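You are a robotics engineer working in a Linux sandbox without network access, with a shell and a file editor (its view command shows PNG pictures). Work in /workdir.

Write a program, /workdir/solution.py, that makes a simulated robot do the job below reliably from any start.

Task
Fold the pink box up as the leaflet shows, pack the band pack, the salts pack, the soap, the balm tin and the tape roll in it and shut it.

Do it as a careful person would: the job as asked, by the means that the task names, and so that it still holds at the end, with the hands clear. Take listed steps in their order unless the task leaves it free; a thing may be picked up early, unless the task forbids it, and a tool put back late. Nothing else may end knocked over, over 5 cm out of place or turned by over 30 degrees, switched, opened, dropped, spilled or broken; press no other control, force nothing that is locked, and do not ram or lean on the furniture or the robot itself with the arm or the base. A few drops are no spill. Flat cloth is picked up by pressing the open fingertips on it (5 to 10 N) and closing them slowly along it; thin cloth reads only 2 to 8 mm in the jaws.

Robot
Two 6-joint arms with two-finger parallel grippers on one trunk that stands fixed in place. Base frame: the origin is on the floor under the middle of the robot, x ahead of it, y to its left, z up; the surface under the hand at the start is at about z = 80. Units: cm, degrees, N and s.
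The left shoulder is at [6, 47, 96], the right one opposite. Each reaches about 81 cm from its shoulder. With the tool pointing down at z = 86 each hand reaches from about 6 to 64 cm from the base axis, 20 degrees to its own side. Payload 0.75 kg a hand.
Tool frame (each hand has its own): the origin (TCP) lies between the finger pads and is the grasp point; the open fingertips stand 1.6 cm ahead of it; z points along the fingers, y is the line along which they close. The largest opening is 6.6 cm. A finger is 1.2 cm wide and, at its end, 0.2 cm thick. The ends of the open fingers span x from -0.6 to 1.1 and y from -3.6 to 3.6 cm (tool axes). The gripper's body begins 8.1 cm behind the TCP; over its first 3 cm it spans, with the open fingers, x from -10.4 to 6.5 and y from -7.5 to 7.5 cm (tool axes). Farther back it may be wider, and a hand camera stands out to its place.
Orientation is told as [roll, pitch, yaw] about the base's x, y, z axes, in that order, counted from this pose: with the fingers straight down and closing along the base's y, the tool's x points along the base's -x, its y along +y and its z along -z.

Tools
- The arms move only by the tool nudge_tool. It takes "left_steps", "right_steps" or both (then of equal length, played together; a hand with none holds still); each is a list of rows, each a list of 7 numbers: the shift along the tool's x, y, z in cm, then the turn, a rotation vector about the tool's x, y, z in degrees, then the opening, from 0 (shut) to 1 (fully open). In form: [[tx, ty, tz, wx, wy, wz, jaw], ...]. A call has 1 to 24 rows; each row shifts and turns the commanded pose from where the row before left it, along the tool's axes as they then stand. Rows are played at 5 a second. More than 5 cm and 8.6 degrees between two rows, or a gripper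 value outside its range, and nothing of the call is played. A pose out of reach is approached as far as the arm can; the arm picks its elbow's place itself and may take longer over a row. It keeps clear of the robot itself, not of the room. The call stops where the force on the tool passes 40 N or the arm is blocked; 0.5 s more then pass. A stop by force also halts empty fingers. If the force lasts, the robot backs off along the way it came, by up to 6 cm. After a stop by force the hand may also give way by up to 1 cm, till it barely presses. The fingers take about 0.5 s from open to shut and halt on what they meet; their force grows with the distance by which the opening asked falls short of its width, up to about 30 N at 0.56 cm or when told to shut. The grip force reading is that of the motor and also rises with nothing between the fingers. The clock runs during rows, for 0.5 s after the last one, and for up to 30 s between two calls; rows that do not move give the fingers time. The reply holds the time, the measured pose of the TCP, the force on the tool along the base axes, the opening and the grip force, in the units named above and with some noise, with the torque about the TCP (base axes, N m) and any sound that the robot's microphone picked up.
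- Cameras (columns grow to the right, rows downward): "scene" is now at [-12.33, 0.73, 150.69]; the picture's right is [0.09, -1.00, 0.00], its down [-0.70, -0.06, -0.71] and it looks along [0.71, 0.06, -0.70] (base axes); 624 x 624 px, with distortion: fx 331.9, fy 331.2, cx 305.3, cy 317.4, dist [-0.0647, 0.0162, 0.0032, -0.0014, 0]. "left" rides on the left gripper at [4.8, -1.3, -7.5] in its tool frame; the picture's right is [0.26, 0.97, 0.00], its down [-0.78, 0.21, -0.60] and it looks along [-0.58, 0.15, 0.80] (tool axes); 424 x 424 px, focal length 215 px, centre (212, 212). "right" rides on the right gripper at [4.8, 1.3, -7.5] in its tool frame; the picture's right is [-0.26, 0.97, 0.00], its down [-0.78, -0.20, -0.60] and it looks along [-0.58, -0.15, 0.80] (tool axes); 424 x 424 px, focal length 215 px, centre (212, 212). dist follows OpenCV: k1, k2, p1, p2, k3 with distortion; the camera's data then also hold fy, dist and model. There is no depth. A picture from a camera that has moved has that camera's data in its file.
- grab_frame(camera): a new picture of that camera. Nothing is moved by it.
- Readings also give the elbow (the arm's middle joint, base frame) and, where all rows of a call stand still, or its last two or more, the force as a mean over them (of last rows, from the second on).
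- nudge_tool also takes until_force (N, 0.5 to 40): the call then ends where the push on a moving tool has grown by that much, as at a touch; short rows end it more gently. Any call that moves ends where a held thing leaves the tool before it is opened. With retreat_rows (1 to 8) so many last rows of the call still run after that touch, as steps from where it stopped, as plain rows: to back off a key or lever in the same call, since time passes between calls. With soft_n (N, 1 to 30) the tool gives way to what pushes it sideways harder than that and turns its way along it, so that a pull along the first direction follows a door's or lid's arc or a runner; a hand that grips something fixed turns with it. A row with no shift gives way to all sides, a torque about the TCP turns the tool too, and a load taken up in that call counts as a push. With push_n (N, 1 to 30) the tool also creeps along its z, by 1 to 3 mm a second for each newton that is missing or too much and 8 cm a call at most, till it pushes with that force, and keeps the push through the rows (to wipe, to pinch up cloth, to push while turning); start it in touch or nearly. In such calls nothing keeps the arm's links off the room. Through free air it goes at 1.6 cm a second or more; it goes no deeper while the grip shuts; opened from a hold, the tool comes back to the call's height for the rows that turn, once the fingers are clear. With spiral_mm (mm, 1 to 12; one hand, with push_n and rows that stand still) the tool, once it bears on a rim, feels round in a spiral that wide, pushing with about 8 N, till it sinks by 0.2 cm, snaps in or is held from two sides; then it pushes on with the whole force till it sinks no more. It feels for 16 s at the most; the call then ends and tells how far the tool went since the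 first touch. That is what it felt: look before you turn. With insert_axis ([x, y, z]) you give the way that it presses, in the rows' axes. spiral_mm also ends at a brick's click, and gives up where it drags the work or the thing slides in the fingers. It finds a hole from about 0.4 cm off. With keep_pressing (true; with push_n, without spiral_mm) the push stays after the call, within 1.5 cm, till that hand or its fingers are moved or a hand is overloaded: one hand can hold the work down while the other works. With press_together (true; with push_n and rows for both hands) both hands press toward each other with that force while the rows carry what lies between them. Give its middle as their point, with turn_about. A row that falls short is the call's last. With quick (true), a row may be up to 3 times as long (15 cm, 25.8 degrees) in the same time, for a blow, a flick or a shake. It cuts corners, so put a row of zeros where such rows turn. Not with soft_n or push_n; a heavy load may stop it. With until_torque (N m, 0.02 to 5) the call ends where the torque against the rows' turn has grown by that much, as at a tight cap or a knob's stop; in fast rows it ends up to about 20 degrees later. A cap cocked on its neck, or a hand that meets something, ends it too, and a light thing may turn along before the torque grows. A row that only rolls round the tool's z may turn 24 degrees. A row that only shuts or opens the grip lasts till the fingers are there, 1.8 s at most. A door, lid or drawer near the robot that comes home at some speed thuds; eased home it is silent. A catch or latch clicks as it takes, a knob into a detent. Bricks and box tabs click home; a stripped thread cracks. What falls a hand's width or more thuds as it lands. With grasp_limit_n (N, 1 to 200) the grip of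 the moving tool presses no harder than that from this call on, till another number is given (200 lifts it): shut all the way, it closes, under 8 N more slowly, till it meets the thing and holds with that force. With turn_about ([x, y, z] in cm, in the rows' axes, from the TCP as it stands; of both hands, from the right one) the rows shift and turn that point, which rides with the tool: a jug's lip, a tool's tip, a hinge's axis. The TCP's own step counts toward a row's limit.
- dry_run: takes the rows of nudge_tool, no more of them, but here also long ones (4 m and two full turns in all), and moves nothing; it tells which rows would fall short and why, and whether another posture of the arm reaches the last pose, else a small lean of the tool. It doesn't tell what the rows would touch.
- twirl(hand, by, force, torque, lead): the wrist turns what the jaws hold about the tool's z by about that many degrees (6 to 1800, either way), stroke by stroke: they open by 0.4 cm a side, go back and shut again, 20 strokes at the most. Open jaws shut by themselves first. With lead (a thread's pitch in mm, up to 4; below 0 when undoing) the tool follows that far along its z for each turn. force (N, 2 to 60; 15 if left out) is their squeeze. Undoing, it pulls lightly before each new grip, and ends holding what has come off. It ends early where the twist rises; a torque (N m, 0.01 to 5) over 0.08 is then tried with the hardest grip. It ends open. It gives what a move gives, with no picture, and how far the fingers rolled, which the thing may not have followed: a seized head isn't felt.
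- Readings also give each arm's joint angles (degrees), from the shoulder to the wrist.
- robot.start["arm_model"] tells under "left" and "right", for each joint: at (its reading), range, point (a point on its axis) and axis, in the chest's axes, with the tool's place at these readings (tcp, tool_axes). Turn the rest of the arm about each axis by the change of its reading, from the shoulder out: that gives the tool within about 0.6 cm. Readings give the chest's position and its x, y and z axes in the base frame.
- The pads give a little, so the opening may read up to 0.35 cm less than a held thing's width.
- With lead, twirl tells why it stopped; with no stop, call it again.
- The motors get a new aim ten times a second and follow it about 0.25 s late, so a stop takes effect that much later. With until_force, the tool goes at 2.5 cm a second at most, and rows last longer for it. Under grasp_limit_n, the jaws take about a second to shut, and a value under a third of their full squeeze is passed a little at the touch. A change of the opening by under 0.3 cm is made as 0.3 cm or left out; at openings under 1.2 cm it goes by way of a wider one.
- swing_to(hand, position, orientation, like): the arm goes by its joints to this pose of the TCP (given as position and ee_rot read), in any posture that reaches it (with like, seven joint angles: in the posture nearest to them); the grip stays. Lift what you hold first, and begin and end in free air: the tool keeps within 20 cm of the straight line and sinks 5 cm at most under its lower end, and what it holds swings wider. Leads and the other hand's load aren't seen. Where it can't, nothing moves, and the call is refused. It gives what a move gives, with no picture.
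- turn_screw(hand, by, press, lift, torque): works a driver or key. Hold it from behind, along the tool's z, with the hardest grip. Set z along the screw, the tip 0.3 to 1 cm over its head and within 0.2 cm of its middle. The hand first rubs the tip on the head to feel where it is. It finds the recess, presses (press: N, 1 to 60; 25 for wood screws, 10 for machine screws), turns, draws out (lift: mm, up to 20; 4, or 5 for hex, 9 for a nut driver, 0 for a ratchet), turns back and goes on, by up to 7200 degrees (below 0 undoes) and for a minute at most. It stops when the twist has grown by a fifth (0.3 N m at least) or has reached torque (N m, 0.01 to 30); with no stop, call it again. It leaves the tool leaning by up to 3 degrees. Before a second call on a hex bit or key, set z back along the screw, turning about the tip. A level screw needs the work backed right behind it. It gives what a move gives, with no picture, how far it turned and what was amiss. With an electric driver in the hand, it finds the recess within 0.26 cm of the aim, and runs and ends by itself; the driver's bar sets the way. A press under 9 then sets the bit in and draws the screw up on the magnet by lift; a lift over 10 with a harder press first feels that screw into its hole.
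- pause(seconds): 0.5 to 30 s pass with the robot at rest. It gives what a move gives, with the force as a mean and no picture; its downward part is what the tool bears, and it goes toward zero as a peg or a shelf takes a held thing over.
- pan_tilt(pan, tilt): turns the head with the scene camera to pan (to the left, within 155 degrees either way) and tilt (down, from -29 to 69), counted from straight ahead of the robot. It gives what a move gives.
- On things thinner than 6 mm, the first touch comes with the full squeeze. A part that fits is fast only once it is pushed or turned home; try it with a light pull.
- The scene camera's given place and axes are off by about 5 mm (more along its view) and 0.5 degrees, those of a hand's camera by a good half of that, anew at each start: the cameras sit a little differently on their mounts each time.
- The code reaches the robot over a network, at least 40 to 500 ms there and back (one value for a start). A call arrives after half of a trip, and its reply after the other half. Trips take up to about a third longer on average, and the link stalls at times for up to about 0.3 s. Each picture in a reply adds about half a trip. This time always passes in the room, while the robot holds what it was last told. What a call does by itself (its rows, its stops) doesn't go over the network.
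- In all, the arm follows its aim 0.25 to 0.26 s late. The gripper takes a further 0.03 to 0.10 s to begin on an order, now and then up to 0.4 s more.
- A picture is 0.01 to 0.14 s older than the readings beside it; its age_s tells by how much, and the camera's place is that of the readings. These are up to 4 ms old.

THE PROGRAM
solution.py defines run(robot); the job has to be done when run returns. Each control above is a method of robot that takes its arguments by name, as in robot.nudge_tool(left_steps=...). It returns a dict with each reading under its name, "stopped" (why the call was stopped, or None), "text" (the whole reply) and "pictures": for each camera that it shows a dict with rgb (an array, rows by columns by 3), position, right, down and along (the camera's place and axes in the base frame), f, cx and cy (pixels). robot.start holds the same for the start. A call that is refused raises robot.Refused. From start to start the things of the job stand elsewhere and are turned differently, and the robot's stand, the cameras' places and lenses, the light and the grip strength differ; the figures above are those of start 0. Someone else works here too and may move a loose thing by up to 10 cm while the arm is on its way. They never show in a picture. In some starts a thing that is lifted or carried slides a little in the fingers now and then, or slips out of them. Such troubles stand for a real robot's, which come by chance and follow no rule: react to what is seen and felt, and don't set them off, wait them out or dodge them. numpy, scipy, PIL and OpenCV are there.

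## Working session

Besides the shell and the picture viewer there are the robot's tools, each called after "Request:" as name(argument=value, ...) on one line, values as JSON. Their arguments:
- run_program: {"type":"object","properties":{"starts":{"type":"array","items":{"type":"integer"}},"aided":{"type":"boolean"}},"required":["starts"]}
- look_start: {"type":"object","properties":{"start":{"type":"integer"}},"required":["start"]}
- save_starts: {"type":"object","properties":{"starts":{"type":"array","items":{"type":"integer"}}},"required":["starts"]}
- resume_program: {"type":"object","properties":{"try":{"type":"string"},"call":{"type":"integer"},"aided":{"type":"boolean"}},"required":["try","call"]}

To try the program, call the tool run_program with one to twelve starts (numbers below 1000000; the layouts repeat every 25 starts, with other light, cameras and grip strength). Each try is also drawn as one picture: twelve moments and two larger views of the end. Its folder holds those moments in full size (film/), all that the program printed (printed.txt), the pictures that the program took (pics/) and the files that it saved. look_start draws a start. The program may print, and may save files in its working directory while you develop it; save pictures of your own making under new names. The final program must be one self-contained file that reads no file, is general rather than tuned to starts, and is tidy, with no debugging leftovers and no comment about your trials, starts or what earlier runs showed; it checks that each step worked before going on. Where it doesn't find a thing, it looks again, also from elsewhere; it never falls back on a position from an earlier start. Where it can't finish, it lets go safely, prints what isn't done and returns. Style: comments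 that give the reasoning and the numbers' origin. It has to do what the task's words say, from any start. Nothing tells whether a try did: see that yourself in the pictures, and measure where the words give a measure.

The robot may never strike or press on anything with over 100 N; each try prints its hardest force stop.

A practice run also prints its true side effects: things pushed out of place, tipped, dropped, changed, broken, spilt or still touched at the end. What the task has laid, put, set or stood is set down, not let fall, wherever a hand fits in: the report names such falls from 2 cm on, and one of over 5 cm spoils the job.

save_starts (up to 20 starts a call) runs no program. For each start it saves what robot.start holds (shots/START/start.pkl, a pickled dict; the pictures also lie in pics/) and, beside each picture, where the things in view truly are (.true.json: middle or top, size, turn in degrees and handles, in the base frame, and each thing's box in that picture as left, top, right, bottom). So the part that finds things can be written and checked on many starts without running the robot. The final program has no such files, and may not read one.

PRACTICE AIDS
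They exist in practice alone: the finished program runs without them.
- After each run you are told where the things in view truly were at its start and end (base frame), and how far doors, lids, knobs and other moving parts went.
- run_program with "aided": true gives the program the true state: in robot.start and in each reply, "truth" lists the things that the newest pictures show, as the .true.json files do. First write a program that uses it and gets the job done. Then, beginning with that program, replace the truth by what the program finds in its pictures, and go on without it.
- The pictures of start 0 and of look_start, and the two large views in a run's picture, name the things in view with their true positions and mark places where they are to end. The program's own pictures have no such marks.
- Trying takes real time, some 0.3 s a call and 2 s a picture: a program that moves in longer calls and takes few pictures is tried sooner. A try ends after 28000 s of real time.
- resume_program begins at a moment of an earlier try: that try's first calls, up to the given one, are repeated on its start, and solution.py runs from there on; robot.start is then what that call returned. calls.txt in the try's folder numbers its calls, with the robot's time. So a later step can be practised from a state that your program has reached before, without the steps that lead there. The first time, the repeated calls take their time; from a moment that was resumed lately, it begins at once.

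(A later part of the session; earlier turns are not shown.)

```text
truly, at the end (base frame, cm): pink box middle [39.2, 22.5, 80.2], turned 0.0 degrees; band pack middle [48.0, -9.2, 81.5], turned -89.0 degrees; pink box inside top [39.2, 22.7, 80.3], turned 0.0 degrees; salts pack middle [40.6, -8.7, 81.6], turned -96.0 degrees; soap middle [33.3, -8.5, 81.3], turned -90.0 degrees; balm tin middle [44.1, -18.8, 81.3], turned -92.0 degrees; tape roll middle [35.6, -18.5, 81.6], turned -92.0 degrees; pink box wall top middle [39.2, 14.6, 85.0], turned to 95.0 degrees (shut 90.0, open 0.0); pink box front wall middle [39.2, 14.3, 82.6], turned to 89.5 degrees (shut 90.0, open 0.0); pink box inner wall middle [39.2, 15.0, 82.6], turned to 84.4 degrees (shut 90.0, open 0.0); pink box left side middle [28.1, 22.5, 82.6], turned to 90.7 degrees (shut 90.0, open 0.0); pink box right side middle [50.4, 22.5, 82.6], turned to 90.0 degrees (shut 90.0, open 0.0); pink box left back ear middle [30.7, 31.1, 82.6], turned to 73.8 degrees (shut 90.0, open 0.0); pink box right back ear middle [47.7, 31.1, 82.6], turned to 73.5 degrees (shut 90.0, open 0.0); pink box back wall middle [39.2, 33.1, 80.2], turned to -0.0 degrees (shut 90.0, open 0.0); pink box lid middle [39.2, 43.2, 80.1], turned to 0.0 degrees (shut 90.0, open 0.0)
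truly, parts that move: pink box left side turns from 90 (shut) to 0 (open) degrees: 0 at the start, 0 to 151.6 on the way, 90.7 at the end; pink box left front ear turns from 90 (shut) to 0 (open) degrees: -0 at the start, -48.4 to 151.1 on the way, 89.6 at the end; pink box left back ear turns from 90 (shut) to 0 (open) degrees: 0 at the start, -48.4 to 137.2 on the way, 73.8 at the end; pink box front wall turns from 90 (shut) to 0 (open) degrees: -0 at the start, -0.4 to 90.7 on the way, 89.5 at the end; add key slides from 0 (shut) to 2 (open) mm: -0 at the start, -0 to -0 on the way, -0 at the end; pink box wall top turns from 90 (shut) to 0 (open) degrees: -0 at the start, -0 to 145.7 on the way, 95 at the end; start key slides from 0 (shut) to 2 (open) mm: -0 at the start, -0 to -0 on the way, -0 at the end; pink box inner wall turns from 90 (shut) to 0 (open) degrees: -0 at the start, -1.1 to 99.4 on the way, 84.4 at the end

start 119: the program ran to its end; ended at 2100 s after 1300 calls; force stops 149, the hardest at 62 N; side effects: none; picture: runs/082_start119/film.png
truly, at the start (base frame, cm): pink box middle [45.1, 25.2, 80.1], turned 14.0 degrees; band pack middle [43.5, -4.4, 81.5], turned -87.0 degrees; pink box inside top [45.0, 25.4, 80.3], turned 14.0 degrees; salts pack middle [36.1, -4.2, 81.6], turned -94.0 degrees; soap middle [28.8, -4.3, 81.3], turned -88.0 degrees; balm tin middle [40.0, -14.2, 81.3], turned -90.0 degrees; tape roll middle [31.5, -14.2, 81.6], turned -90.0 degrees; dark goods tray middle [36.0, -9.0, 80.5], turned -90.0 degrees; add key middle [53.1, -10.5, 85.9], slid to -0.0 (shut 0.0, open 0.2); start key middle [53.1, -14.5, 85.9], slid to -0.0 (shut 0.0, open 0.2); clear key middle [53.1, -18.5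, 85.9], slid to -0.0 (shut 0.0, open 0.2); hold timer middle [52.5, -14.5, 82.9], turned -90.0 degrees; pink box left side middle [31.8, 22.0, 80.1], turned to 0.0 degrees (shut 90.0, open 0.0); pink box left front ear middle [34.4, 11.6, 80.1], turned to -0.0 degrees (shut 90.0, open 0.0); strap ring middle [49.7, -24.5, 80.2], turned 0.0 degrees; pink box inner wall middle [48.9, 9.5, 80.1], turned to -0.0 degrees (shut 90.0, open 0.0)
truly, at the end (base frame, cm): pink box middle [39.4, 29.1, 80.2], turned 0.0 degrees; band pack middle [43.5, -4.4, 81.5], turned -87.0 degrees; pink box inside top [39.4, 29.3, 80.3], turned 0.0 degrees; salts pack middle [36.1, -4.2, 81.6], turned -94.0 degrees; soap middle [28.8, -4.3, 81.3], turned -88.0 degrees; balm tin middle [40.0, -14.2, 81.3], turned -90.0 degrees; tape roll middle [31.5, -14.2, 81.6], turned -90.0 degrees; pink box inner wall middle [39.4, 13.0, 80.2], turned to -0.3 degrees (shut 90.0, open 0.0); pink box wall top middle [39.4, 15.7, 80.2], turned to 1.5 degrees (shut 90.0, open 0.0); pink box front wall middle [39.4, 18.5, 80.2], turned to -0.1 degrees (shut 90.0, open 0.0); pink box right front ear middle [48.7, 20.8, 83.5], turned to 79.5 degrees (shut 90.0, open 0.0); pink box left front ear middle [31.0, 20.6, 82.7], turned to 77.1 degrees (shut 90.0, open 0.0); pink box right side middle [51.4, 29.1, 82.5], turned to 69.1 degrees (shut 90.0, open 0.0); pink box left side middle [28.1, 29.1, 82.6], turned to 88.0 degrees (shut 90.0, open 0.0); dark goods tray middle [36.0, -9.0, 80.5], turned -90.0 degrees; pink box right back ear middle [48.9, 37.7, 83.4], turned to 73.2 degrees (shut 90.0, open 0.0)
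truly, parts that move: add key slides from 0 (shut) to 2 (open) mm: -0 at the start, -0 to -0 on the way, -0 at the end; start key slides from 0 (shut) to 2 (open) mm: -0 at the start, -0 to -0 on the way, -0 at the end; clear key slides from 0 (shut) to 2 (open) mm: -0 at the start, -0 to -0 on the way, -0 at the end; pink box left side turns from 90 (shut) to 0 (open) degrees: 0 at the start, 0 to 154.6 on the way, 88 at the end; pink box left front ear turns from 90 (shut) to 0 (open) degrees: -0 at the start, -58.7 to 143.8 on the way, 77.1 at the end; pink box inner wall turns from 90 (shut) to 0 (open) degrees: -0 at the start, -1.3 to 5.2 on the way, -0.3 at the end; pink box left back ear turns from 90 (shut) to 0 (open) degrees: 0 at the start, -58.6 to 143.5 on the way, 77.9 at the end; pink box front wall turns from 90 (shut) to 0 (open) degrees: -0 at the start, -0.8 to 0.4 on the way, -0.1 at the end

start 120: the program ran to its end; ended at 1324 s after 728 calls; force stops 0; side effects: none; picture: runs/082_start120/film.png
truly, at the start (base frame, cm): pink box middle [50.5, 35.1, 80.1], turned 5.0 degrees; band pack middle [52.7, 6.0, 81.5], turned -89.0 degrees; pink box inside top [50.5, 35.3, 80.3], turned 5.0 degrees; salts pack middle [45.3, 6.6, 81.6], turned -96.0 degrees; soap middle [38.0, 6.8, 81.3], turned -90.0 degrees; balm tin middle [48.8, -3.6, 81.3], turned -92.0 degrees; tape roll middle [40.3, -3.2, 81.6], turned -92.0 degrees; dark goods tray middle [45.0, 1.8, 80.5], turned -92.0 degrees; pink box left front ear middle [37.9, 23.2, 80.1], turned to -0.0 degrees (shut 90.0, open 0.0); pink box left side middle [36.9, 33.9, 80.1], turned to 0.0 degrees (shut 90.0, open 0.0); add key middle [63.1, -0.5, 85.9], slid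 to -0.0 (shut 0.0, open 0.2); start key middle [63.1, -4.5, 85.9], slid to -0.0 (shut 0.0, open 0.2); clear key middle [63.1, -8.5, 85.9], slid to -0.0 (shut 0.0, open 0.2); hold timer middle [62.5, -4.5, 82.9], turned -90.0 degrees; pink box inner wall middle [52.0, 19.1, 80.1], turned to -0.0 degrees (shut 90.0, open 0.0); pink box front wall middle [51.5, 24.6, 80.1], turned to -0.0 degrees (shut 90.0, open 0.0)
truly, at the end (base frame, cm): pink box middle [39.6, 27.6, 80.2], turned 0.0 degrees; band pack middle [52.7, 6.0, 81.5], turned -89.0 degrees; pink box inside top [39.6, 27.8, 80.3], turned 0.0 degrees; salts pack middle [45.3, 6.6, 81.6], turned -96.0 degrees; soap middle [38.0, 6.8, 81.3], turned -90.0 degrees; balm tin middle [48.8, -3.6, 81.3], turned -92.0 degrees; tape roll middle [40.3, -3.2, 81.6], turned -92.0 degrees; pink box wall top middle [39.6, 19.8, 85.0], turned to 95.2 degrees (shut 90.0, open 0.0); pink box front wall middle [39.6, 19.4, 82.6], turned to 89.5 degrees (shut 90.0, open 0.0); pink box inner wall middle [39.6, 20.2, 82.6], turned to 83.9 degrees (shut 90.0, open 0.0); pink box left side middle [28.5, 27.6, 82.6], turned to 91.6 degrees (shut 90.0, open 0.0); pink box right side middle [50.6, 27.6, 82.6], turned to 91.5 degrees (shut 90.0, open 0.0); pink box left back ear middle [31.1, 36.2, 82.5], turned to 74.2 degrees (shut 90.0, open 0.0); pink box right back ear middle [48.0, 36.3, 82.5], turned to 71.6 degrees (shut 90.0, open 0.0); pink box back wall middle [39.5, 38.3, 80.1], turned to 0.0 degrees (shut 90.0, open 0.0); dark goods tray middle [45.0, 1.8, 80.5], turned -92.0 degrees
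truly, parts that move: pink box left front ear turns from 90 (shut) to 0 (open) degrees: -0 at the start, -50.2 to 133.4 on the way, 89.5 at the end; pink box left side turns from 90 (shut) to 0 (open) degrees: 0 at the start, 0 to 152.1 on the way, 91.6 at the end; add key slides from 0 (shut) to 2 (open) mm: -0 at the start, -0 to -0 on the way, -0 at the end; start key slides from 0 (shut) to 2 (open) mm: -0 at the start, -0 to -0 on the way, -0 at the end; clear key slides from 0 (shut) to 2 (open) mm: -0 at the start, -0 to -0 on the way, -0 at the end; pink box inner wall turns from 90 (shut) to 0 (open) degrees: -0 at the start, -0.8 to 105.6 on the way, 83.9 at the end; pink box front wall turns from 90 (shut) to 0 (open) degrees: -0 at the start, -0.2 to 90.6 on the way, 89.5 at the end; pink box wall top turns from 90 (shut) to 0 (open) degrees: -0 at the start, -0 to 146.3 on the way, 95.2 at the end

start 122: the program ran to its end; ended at 1234 s after 729 calls; force stops 1, the hardest at 40 N; side effects: none; picture: runs/082_start122/film.png
truly, at the start (base frame, cm): pink box middle [40.1, 24.0, 80.1], turned 11.0 degrees; band pack middle [43.1, -4.3, 81.5], turned -89.0 degrees; pink box inside top [40.1, 24.2, 80.3], turned 11.0 degrees; salts pack middle [35.7, -3.9, 81.6], turned -96.0 degrees; soap middle [28.4, -3.7, 81.3], turned -90.0 degrees; balm tin middle [39.3, -14.0, 81.3], turned -92.0 degrees; tape roll middle [30.8, -13.7, 81.6], turned -92.0 degrees; pink box left front ear middle [28.8, 10.8, 80.1], turned to -0.0 degrees (shut 90.0, open 0.0); dark goods tray middle [35.5, -8.6, 80.5], turned -92.0 degrees; pink box left side middle [26.7, 21.4, 80.1], turned to 0.0 degrees (shut 90.0, open 0.0); pink box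 front wall middle [42.1, 13.6, 80.1], turned to -0.0 degrees (shut 90.0, open 0.0); pink box wall top middle [42.7, 10.8, 80.1], turned to -0.0 degrees (shut 90.0, open 0.0); pink box inner wall middle [43.2, 8.2, 80.1], turned to -0.0 degrees (shut 90.0, open 0.0); pink box left back ear middle [24.7, 31.8, 80.1], turned to 0.0 degrees (shut 90.0, open 0.0); add key middle [53.1, -10.5, 85.9], slid to -0.0 (shut 0.0, open 0.2); start key middle [53.1, -14.5, 85.9], slid to -0.0 (shut 0.0, open 0.2)
truly, at the end (base frame, cm): pink box middle [39.0, 22.6, 80.2], turned 0.0 degrees; band pack middle [43.1, -4.3, 81.5], turned -89.0 degrees; pink box inside top [39.0, 22.8, 80.3], turned 0.0 degrees; salts pack middle [35.7, -3.9, 81.6], turned -96.0 degrees; soap middle [28.4, -3.7, 81.3], turned -90.0 degrees; balm tin middle [39.3, -14.0, 81.3], turned -92.0 degrees; tape roll middle [30.8, -13.7, 81.6], turned -92.0 degrees; pink box wall top middle [39.1, 14.8, 85.0], turned to 94.9 degrees (shut 90.0, open 0.0); pink box front wall middle [39.1, 14.4, 82.6], turned to 89.5 degrees (shut 90.0, open 0.0); pink box inner wall middle [39.1, 15.1, 82.6], turned to 84.9 degrees (shut 90.0, open 0.0); pink box left side middle [27.9, 22.6, 82.6], turned to 90.5 degrees (shut 90.0, open 0.0); pink box right side middle [50.2, 22.7, 82.6], turned to 89.8 degrees (shut 90.0, open 0.0); pink box left back ear middle [30.5, 31.2, 82.6], turned to 73.7 degrees (shut 90.0, open 0.0); pink box right back ear middle [47.6, 31.4, 82.6], turned to 71.3 degrees (shut 90.0, open 0.0); pink box back wall middle [39.0, 33.3, 80.2], turned to -0.0 degrees (shut 90.0, open 0.0); dark goods tray middle [35.5, -8.6, 80.5], turned -92.0 degrees
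truly, parts that move: pink box left front ear turns from 90 (shut) to 0 (open) degrees: -0 at the start, -47.7 to 133.9 on the way, 90 at the end; pink box left side turns from 90 (shut) to 0 (open) degrees: 0 at the start, 0 to 151.5 on the way, 90.5 at the end; pink box front wall turns from 90 (shut) to 0 (open) degrees: -0 at the start, -0.5 to 90.6 on the way, 89.5 at the end; pink box wall top turns from 90 (shut) to 0 (open) degrees: -0 at the start, -0 to 145.8 on the way, 94.9 at the end; pink box inner wall turns from 90 (shut) to 0 (open) degrees: -0 at the start, -1.3 to 102.3 on the way, 84.9 at the end; pink box left back ear turns from 90 (shut) to 0 (open) degrees: 0 at the start, -47.6 to 138.9 on the way, 73.7 at the end; add key slides from 0 (shut) to 2 (open) mm: -0 at the start, -0 to -0 on the way, -0 at the end; start key slides from 0 (shut) to 2 (open) mm: -0 at the start, -0 to -0 on the way, -0 at the end

start 104: the program ran to its end; ended at 1239 s after 688 calls; force stops 0; side effects: none; picture: runs/082_start104/film.png
truly, at the start (base frame, cm): pink box middle [51.1, 28.3, 80.1], turned -13.0 degrees; band pack middle [52.9, 1.3, 81.5], turned -87.0 degrees; pink box inside top [51.1, 28.5, 80.3], turned -13.0 degrees; salts pack middle [45.5, 1.4, 81.6], turned -94.0 degrees; soap middle [38.2, 1.3, 81.3], turned -88.0 degrees; balm tin middle [49.4, -8.6, 81.3], turned -90.0 degrees; tape roll middle [40.9, -8.6, 81.6], turned -90.0 degrees; pink box left front ear middle [35.4, 20.9, 80.1], turned to -0.0 degrees (shut 90.0, open 0.0); pink box left side middle [37.8, 31.3, 80.1], turned to 0.0 degrees (shut 90.0, open 0.0); pink box front wall middle [48.7, 17.9, 80.1], turned to -0.0 degrees (shut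 90.0, open 0.0); pink box wall top middle [48.1, 15.2, 80.1], turned to -0.0 degrees (shut 90.0, open 0.0); pink box inner wall middle [47.5, 12.6, 80.1], turned to -0.0 degrees (shut 90.0, open 0.0); dark goods tray middle [45.4, -3.4, 80.5], turned -90.0 degrees; pink box left back ear middle [40.2, 41.6, 80.1], turned to 0.0 degrees (shut 90.0, open 0.0); pink box back wall middle [53.5, 38.7, 80.1], turned to -0.0 degrees (shut 90.0, open 0.0); pink box right front ear middle [62.0, 14.8, 80.1], turned to -0.0 degrees (shut 90.0, open 0.0)
truly, at the end (base frame, cm): pink box middle [40.1, 23.4, 80.2], turned 0.0 degrees; band pack middle [52.9, 1.3, 81.5], turned -87.0 degrees; pink box inside top [40.1, 23.6, 80.3], turned 0.0 degrees; salts pack middle [45.5, 1.4, 81.6], turned -94.0 degrees; soap middle [38.2, 1.3, 81.3], turned -88.0 degrees; balm tin middle [49.4, -8.6, 81.3], turned -90.0 degrees; tape roll middle [40.9, -8.6, 81.6], turned -90.0 degrees; pink box wall top middle [40.1, 15.6, 85.0], turned to 94.9 degrees (shut 90.0, open 0.0); pink box front wall middle [40.1, 15.3, 82.6], turned to 89.5 degrees (shut 90.0, open 0.0); pink box inner wall middle [40.1, 16.0, 82.6], turned to 84.3 degrees (shut 90.0, open 0.0); pink box left side middle [29.0, 23.4, 82.6], turned to 91.6 degrees (shut 90.0, open 0.0); pink box right side middle [51.2, 23.5, 82.6], turned to 89.8 degrees (shut 90.0, open 0.0); pink box left back ear middle [31.6, 31.9, 82.5], turned to 75.7 degrees (shut 90.0, open 0.0); pink box right back ear middle [48.5, 32.1, 82.6], turned to 72.5 degrees (shut 90.0, open 0.0); pink box back wall middle [40.0, 34.1, 80.2], turned to -0.0 degrees (shut 90.0, open 0.0); dark goods tray middle [45.4, -3.4, 80.5], turned -90.0 degrees
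truly, parts that move: pink box left front ear turns from 90 (shut) to 0 (open) degrees: -0 at the start, -39.8 to 146.2 on the way, 89.6 at the end; pink box left side turns from 90 (shut) to 0 (open) degrees: 0 at the start, 0 to 149.4 on the way, 91.6 at the end; pink box front wall turns from 90 (shut) to 0 (open) degrees: -0 at the start, -0.1 to 90.6 on the way, 89.5 at the end; pink box wall top turns from 90 (shut) to 0 (open) degrees: -0 at the start, -0.1 to 148.3 on the way, 94.9 at the end; pink box inner wall turns from 90 (shut) to 0 (open) degrees: -0 at the start, -1.3 to 106.5 on the way, 84.3 at the end; pink box left back ear turns from 90 (shut) to 0 (open) degrees: 0 at the start, -39.8 to 143.3 on the way, 75.7 at the end; pink box back wall turns from 90 (shut) to 0 (open) degrees: -0 at the start, -1.3 to 0.8 on the way, -0 at the end; pink box right front ear turns from 90 (shut) to 0 (open) degrees: -0 at the start, -59.8 to 145.4 on the way, 81.8 at the end

start 105: the program ran to its end; ended at 1267 s after 699 calls; force stops 1, the hardest at 47 N; side effects: none; picture: runs/082_start105/film.png
truly, at the start (base frame, cm): pink box middle [41.3, 26.7, 80.1], turned 3.0 degrees; band pack middle [43.5, -4.4, 81.5], turned -87.0 degrees; pink box inside top [41.3, 26.9, 80.3], turned 3.0 degrees; salts pack middle [36.1, -4.2, 81.6], turned -94.0 degrees; soap middle [28.8, -4.3, 81.3], turned -88.0 degrees; balm tin middle [40.0, -14.2, 81.3], turned -90.0 degrees; tape roll middle [31.5, -14.2, 81.6], turned -90.0 degrees; pink box left front ear middle [28.3, 15.2, 80.1], turned to -0.0 degrees (shut 90.0, open 0.0); pink box left side middle [27.7, 25.9, 80.1], turned to 0.0 degrees (shut 90.0, open 0.0); pink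 box front wall middle [41.9, 16.1, 80.1], turned to -0.0 degrees (shut 90.0, open 0.0); pink box wall top middle [42.0, 13.3, 80.1], turned to -0.0 degrees (shut 90.0, open 0.0); dark goods tray middle [36.0, -9.0, 80.5], turned -90.0 degrees; pink box inner wall middle [42.2, 10.6, 80.1], turned to -0.0 degrees (shut 90.0, open 0.0); pink box left back ear middle [27.1, 36.5, 80.1], turned to 0.0 degrees (shut 90.0, open 0.0); add key middle [53.1, -10.5, 85.9], slid to -0.0 (shut 0.0, open 0.2); start key middle [53.1, -14.5, 85.9], slid to -0.0 (shut 0.0, open 0.2)
truly, at the end (base frame, cm): pink box middle [38.9, 23.0, 80.2], turned 1.0 degrees; band pack middle [43.5, -4.4, 81.5], turned -87.0 degrees; pink box inside top [38.9, 23.2, 80.3], turned 1.0 degrees; salts pack middle [36.1, -4.2, 81.6], turned -94.0 degrees; soap middle [28.8, -4.3, 81.3], turned -88.0 degrees; balm tin middle [40.0, -14.2, 81.3], turned -90.0 degrees; tape roll middle [31.5, -14.2, 81.6], turned -90.0 degrees; pink box wall top middle [39.1, 15.2, 85.0], turned to 94.8 degrees (shut 90.0, open 0.0); pink box front wall middle [39.1, 14.8, 82.6], turned to 89.5 degrees (shut 90.0, open 0.0); pink box inner wall middle [39.1, 15.6, 82.6], turned to 84.3 degrees (shut 90.0, open 0.0); pink box left side middle [27.7, 22.7, 82.6], turned to 90.3 degrees (shut 90.0, open 0.0); pink box right side middle [50.0, 23.3, 82.6], turned to 90.0 degrees (shut 90.0, open 0.0); pink box left back ear middle [30.1, 31.5, 82.6], turned to 71.2 degrees (shut 90.0, open 0.0); pink box right back ear middle [47.2, 31.9, 82.6], turned to 72.5 degrees (shut 90.0, open 0.0); pink box back wall middle [38.6, 33.6, 80.2], turned to -0.0 degrees (shut 90.0, open 0.0); dark goods tray middle [36.0, -9.0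, 80.5], turned -90.0 degrees
truly, parts that move: pink box left front ear turns from 90 (shut) to 0 (open) degrees: -0 at the start, -42.7 to 125.6 on the way, 89.6 at the end; pink box left side turns from 90 (shut) to 0 (open) degrees: 0 at the start, 0 to 150.2 on the way, 90.3 at the end; pink box front wall turns from 90 (shut) to 0 (open) degrees: -0 at the start, -0.4 to 91.8 on the way, 89.5 at the end; pink box wall top turns from 90 (shut) to 0 (open) degrees: -0 at the start, -0 to 136.7 on the way, 94.8 at the end; pink box inner wall turns from 90 (shut) to 0 (open) degrees: -0 at the start, -0.9 to 107.4 on the way, 84.3 at the end; pink box left back ear turns from 90 (shut) to 0 (open) degrees: 0 at the start, -42.7 to 131 on the way, 71.2 at the end; add key slides from 0 (shut) to 2 (open) mm: -0 at the start, -0 to -0 on the way, -0 at the end; start key slides from 0 (shut) to 2 (open) mm: -0 at the start, -0 to -0 on the way, -0 at the end

start 111: the program ran to its end; ended at 1112 s after 592 calls; force stops 1, the hardest at 47 N; side effects: none; picture: runs/082_start111/film.png
truly, at the start (base frame, cm): pink box middle [42.4, 19.7, 80.1], turned 20.0 degrees; band pack middle [43.5, -9.4, 81.5], turned -87.0 degrees; pink box inside top [42.3, 19.8, 80.3], turned 20.0 degrees; salts pack middle [36.1, -9.2, 81.6], turned -94.0 degrees; soap middle [28.8, -9.3, 81.3], turned -88.0 degrees; balm tin middle [40.0, -19.2, 81.3], turned -90.0 degrees; tape roll middle [31.5, -19.2, 81.6], turned -90.0 degrees; pink box left side middle [29.5, 15.1, 80.1], turned to 0.0 degrees (shut 90.0, open 0.0); pink box left front ear middle [33.2, 5.0, 80.1], turned to -0.0 degrees (shut 90.0, open 0.0); pink box front wall middle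 [45.9, 9.7, 80.1], turned to -0.0 degrees (shut 90.0, open 0.0); pink box wall top middle [46.9, 7.0, 80.1], turned to -0.0 degrees (shut 90.0, open 0.0); start key middle [53.1, -19.5, 85.9], slid to -0.0 (shut 0.0, open 0.2); pink box left back ear middle [26.0, 25.1, 80.1], turned to 0.0 degrees (shut 90.0, open 0.0); clear key middle [53.1, -23.5, 85.9], slid to -0.0 (shut 0.0, open 0.2); dark goods tray middle [36.0, -14.0, 80.5], turned -90.0 degrees; pink box inner wall middle [47.8, 4.5, 80.1], turned to -0.0 degrees (shut 90.0, open 0.0)
truly, at the end (base frame, cm): pink box middle [40.7, 20.9, 80.2], turned -5.0 degrees; band pack middle [43.5, -9.4, 81.5], turned -87.0 degrees; pink box inside top [40.8, 21.0, 80.3], turned -5.0 degrees; salts pack middle [36.1, -9.2, 81.6], turned -94.0 degrees; soap middle [28.8, -9.3, 81.3], turned -88.0 degrees; balm tin middle [40.0, -19.2, 81.3], turned -90.0 degrees; tape roll middle [31.5, -19.2, 81.6], turned -90.0 degrees; pink box right side middle [51.9, 19.9, 82.6], turned to 89.6 degrees (shut 90.0, open 0.0); pink box inner wall middle [40.0, 11.7, 85.7], turned to 13.8 degrees (shut 90.0, open 0.0); pink box wall top middle [39.8, 9.6, 84.0], turned to 83.1 degrees (shut 90.0, open 0.0); pink box front wall middle [39.9, 11.0, 81.9], turned to 46.1 degrees (shut 90.0, open 0.0); pink box right back ear middle [49.9, 28.7, 82.6], turned to 73.3 degrees (shut 90.0, open 0.0); pink box left front ear middle [31.9, 13.6, 82.6], turned to 87.3 degrees (shut 90.0, open 0.0); pink box back wall middle [41.6, 31.5, 80.2], turned to 0.0 degrees (shut 90.0, open 0.0); pink box left side middle [29.6, 21.8, 82.6], turned to 90.4 degrees (shut 90.0, open 0.0); pink box left back ear middle [33.0, 30.1, 82.6], turned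 to 73.6 degrees (shut 90.0, open 0.0)
truly, parts that move: pink box left side turns from 90 (shut) to 0 (open) degrees: 0 at the start, 0 to 151.6 on the way, 90.4 at the end; pink box left front ear turns from 90 (shut) to 0 (open) degrees: -0 at the start, -48.2 to 150.3 on the way, 87.3 at the end; pink box front wall turns from 90 (shut) to 0 (open) degrees: -0 at the start, -0.3 to 81.9 on the way, 46.1 at the end; pink box wall top turns from 90 (shut) to 0 (open) degrees: -0 at the start, -0.1 to 145.5 on the way, 83.1 at the end; start key slides from 0 (shut) to 2 (open) mm: -0 at the start, -0 to -0 on the way, -0 at the end; pink box left back ear turns from 90 (shut) to 0 (open) degrees: 0 at the start, -48.1 to 135.8 on the way, 73.6 at the end; clear key slides from 0 (shut) to 2 (open) mm: -0 at the start, -0 to -0 on the way, -0 at the end; pink box inner wall turns from 90 (shut) to 0 (open) degrees: -0 at the start, -1.4 to 33.2 on the way, 13.8 at the end

start 118: the program ran to its end; ended at 1373 s after 798 calls; force stops 1, the hardest at 40 N; side effects: none; picture: runs/082_start118/film.png
truly, at the start (base frame, cm): pink box middle [45.0, 18.4, 80.1], turned 6.0 degrees; band pack middle [34.2, -12.8, 81.5], turned 10.0 degrees; pink box inside top [45.0, 18.5, 80.3], turned 6.0 degrees; salts pack middle [34.9, -20.2, 81.6], turned 3.0 degrees; soap middle [35.9, -27.4, 81.3], turned 9.0 degrees; balm tin middle [44.4, -15.1, 81.3], turned 7.0 degrees; tape roll middle [45.4, -23.5, 81.6], turned 7.0 degrees; dark goods tray middle [39.7, -19.7, 80.5], turned 7.0 degrees; pink box left front ear middle [32.6, 6.3, 80.1], turned to -0.0 degrees (shut 90.0, open 0.0); clear key middle [58.1, -23.5, 85.9], slid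 to -0.0 (shut 0.0, open 0.2); start key middle [58.1, -19.5, 85.9], slid to -0.0 (shut 0.0, open 0.2); pink box left side middle [31.5, 17.0, 80.1], turned to 0.0 degrees (shut 90.0, open 0.0); add key middle [58.1, -15.5, 85.9], slid to -0.0 (shut 0.0, open 0.2); hold timer middle [57.5, -19.5, 82.9], turned -90.0 degrees; pink box front wall middle [46.1, 7.8, 80.1], turned to -0.0 degrees (shut 90.0, open 0.0); pink box wall top middle [46.3, 5.0, 80.1], turned to -0.0 degrees (shut 90.0, open 0.0)
truly, at the end (base frame, cm): pink box inside top [41.3, 22.7, 80.3], turned 0.0 degrees; pink box back wall middle [41.3, 30.8, 82.6], turned to 87.6 degrees (shut 90.0, open 0.0); pink box lid middle [41.3, 23.3, 84.7], turned to 94.6 degrees (shut 90.0, open 0.0); pink box left side middle [30.2, 22.6, 82.6], turned to 90.9 degrees (shut 90.0, open 0.0); pink box wall top middle [41.3, 14.7, 85.0], turned to 91.8 degrees (shut 90.0, open 0.0); pink box right side middle [52.4, 22.6, 82.6], turned to 89.7 degrees (shut 90.0, open 0.0); pink box lid flap middle [41.3, 15.6, 82.4], turned to 85.1 degrees (shut 90.0, open 0.0); pink box inner wall middle [41.3, 15.1, 82.6], turned to 87.4 degrees (shut 90.0, open 0.0); pink box front wall middle [41.3, 14.4, 82.6], turned to 89.4 degrees (shut 90.0, open 0.0); dark goods tray middle [39.7, -19.7, 80.5], turned 7.0 degrees; middle bench drawer middle [50.0, 20.0, 66.8], slid to 0.0 (shut 0.0, open 36.0); clear key middle [58.1, -23.5, 85.9], slid to -0.0 (shut 0.0, open 0.2); strap ring middle [54.7, -29.5, 80.2], turned 0.0 degrees; start key middle [58.1, -19.5, 85.9], slid to -0.0 (shut 0.0, open 0.2); hold timer middle [57.5, -19.5, 82.9], turned -90.0 degrees; add key middle [58.1, -15.5, 85.9], slid to -0.0 (shut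 0.0, open 0.2)
truly, parts that move: pink box left front ear turns from 90 (shut) to 0 (open) degrees: -0 at the start, -52.9 to 149.3 on the way, 89.6 at the end; clear key slides from 0 (shut) to 2 (open) mm: -0 at the start, -0 to -0 on the way, -0 at the end; start key slides from 0 (shut) to 2 (open) mm: -0 at the start, -0 to -0 on the way, -0 at the end; pink box left side turns from 90 (shut) to 0 (open) degrees: 0 at the start, 0 to 152.9 on the way, 90.9 at the end; add key slides from 0 (shut) to 2 (open) mm: -0 at the start, -0 to -0 on the way, -0 at the end; pink box front wall turns from 90 (shut) to 0 (open) degrees: -0 at the start, -0.5 to 90.5 on the way, 89.4 at the end; pink box wall top turns from 90 (shut) to 0 (open) degrees: -0 at the start, -0 to 148.3 on the way, 91.8 at the end; pink box inner wall turns from 90 (shut) to 0 (open) degrees: -0 at the start, -0.8 to 109.8 on the way, 87.4 at the end

start 102: the program ran to its end; ended at 1271 s after 717 calls; force stops 0; side effects: none; picture: runs/082_start102/film.png
truly, at the start (base frame, cm): pink box middle [44.6, 24.4, 80.1], turned 1.0 degrees; band pack middle [53.5, -4.4, 81.5], turned -87.0 degrees; pink box inside top [44.6, 24.6, 80.3], turned 1.0 degrees; salts pack middle [46.1, -4.2, 81.6], turned -94.0 degrees; soap middle [38.8, -4.3, 81.3], turned -88.0 degrees; balm tin middle [50.0, -14.2, 81.3], turned -90.0 degrees; tape roll middle [41.5, -14.2, 81.6], turned -90.0 degrees; pink box left side middle [31.0, 24.1, 80.1], turned to -0.0 degrees (shut 90.0, open 0.0); pink box left front ear middle [31.2, 13.4, 80.1], turned to -0.0 degrees (shut 90.0, open 0.0); pink box front wall middle [44.8, 13.8, 80.1], turned to -0.0 degrees (shut 90.0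, open 0.0); pink box wall top middle [44.9, 11.0, 80.1], turned to -0.0 degrees (shut 90.0, open 0.0); dark goods tray middle [46.0, -9.0, 80.5], turned -90.0 degrees; pink box inner wall middle [44.9, 8.2, 80.1], turned to -0.0 degrees (shut 90.0, open 0.0); pink box left back ear middle [30.8, 34.7, 80.1], turned to 0.0 degrees (shut 90.0, open 0.0); pink box back wall middle [44.4, 35.0, 80.1], turned to -0.0 degrees (shut 90.0, open 0.0); pink box right front ear middle [58.4, 13.9, 80.1], turned to -0.0 degrees (shut 90.0, open 0.0)
truly, at the end (base frame, cm): pink box middle [39.8, 21.6, 80.2], turned 0.0 degrees; band pack middle [53.5, -4.4, 81.5], turned -87.0 degrees; pink box inside top [39.8, 21.7, 80.3], turned 0.0 degrees; salts pack middle [46.1, -4.2, 81.6], turned -94.0 degrees; soap middle [38.8, -4.3, 81.3], turned -88.0 degrees; balm tin middle [50.0, -14.2, 81.3], turned -90.0 degrees; tape roll middle [41.5, -14.2, 81.6], turned -90.0 degrees; pink box left back ear middle [31.2, 30.2, 82.6], turned to 73.4 degrees (shut 90.0, open 0.0); pink box left side middle [28.6, 21.6, 82.6], turned to 88.9 degrees (shut 90.0, open 0.0); pink box back wall middle [39.8, 32.2, 80.2], turned to 0.0 degrees (shut 90.0, open 0.0); pink box left front ear middle [31.4, 13.6, 82.7], turned to 86.5 degrees (shut 90.0, open 0.0); pink box inner wall middle [39.7, 12.9, 85.1], turned to 66.6 degrees (shut 90.0, open 0.0); pink box right back ear middle [48.4, 30.2, 82.6], turned to 72.1 degrees (shut 90.0, open 0.0); pink box front wall middle [39.7, 11.9, 82.1], turned to 52.0 degrees (shut 90.0, open 0.0); pink box wall top middle [39.7, 10.5, 84.4], turned to 52.0 degrees (shut 90.0, open 0.0); pink box right side middle [51.0, 21.5, 82.6], turned to 89.0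 degrees (shut 90.0, open 0.0)
truly, parts that move: pink box left side turns from 90 (shut) to 0 (open) degrees: -0 at the start, -0 to 149.6 on the way, 88.9 at the end; pink box left front ear turns from 90 (shut) to 0 (open) degrees: -0 at the start, -39.6 to 148.3 on the way, 86.5 at the end; pink box front wall turns from 90 (shut) to 0 (open) degrees: -0 at the start, -0.2 to 90.7 on the way, 52 at the end; pink box wall top turns from 90 (shut) to 0 (open) degrees: -0 at the start, -0.1 to 142.5 on the way, 52 at the end; pink box inner wall turns from 90 (shut) to 0 (open) degrees: -0 at the start, -1.3 to 133.3 on the way, 66.6 at the end; pink box left back ear turns from 90 (shut) to 0 (open) degrees: 0 at the start, -39.6 to 137.7 on the way, 73.4 at the end; pink box back wall turns from 90 (shut) to 0 (open) degrees: -0 at the start, -2 to 6.8 on the way, 0 at the end; pink box right front ear turns from 90 (shut) to 0 (open) degrees: -0 at the start, -46.6 to 143.4 on the way, 86.8 at the end
```

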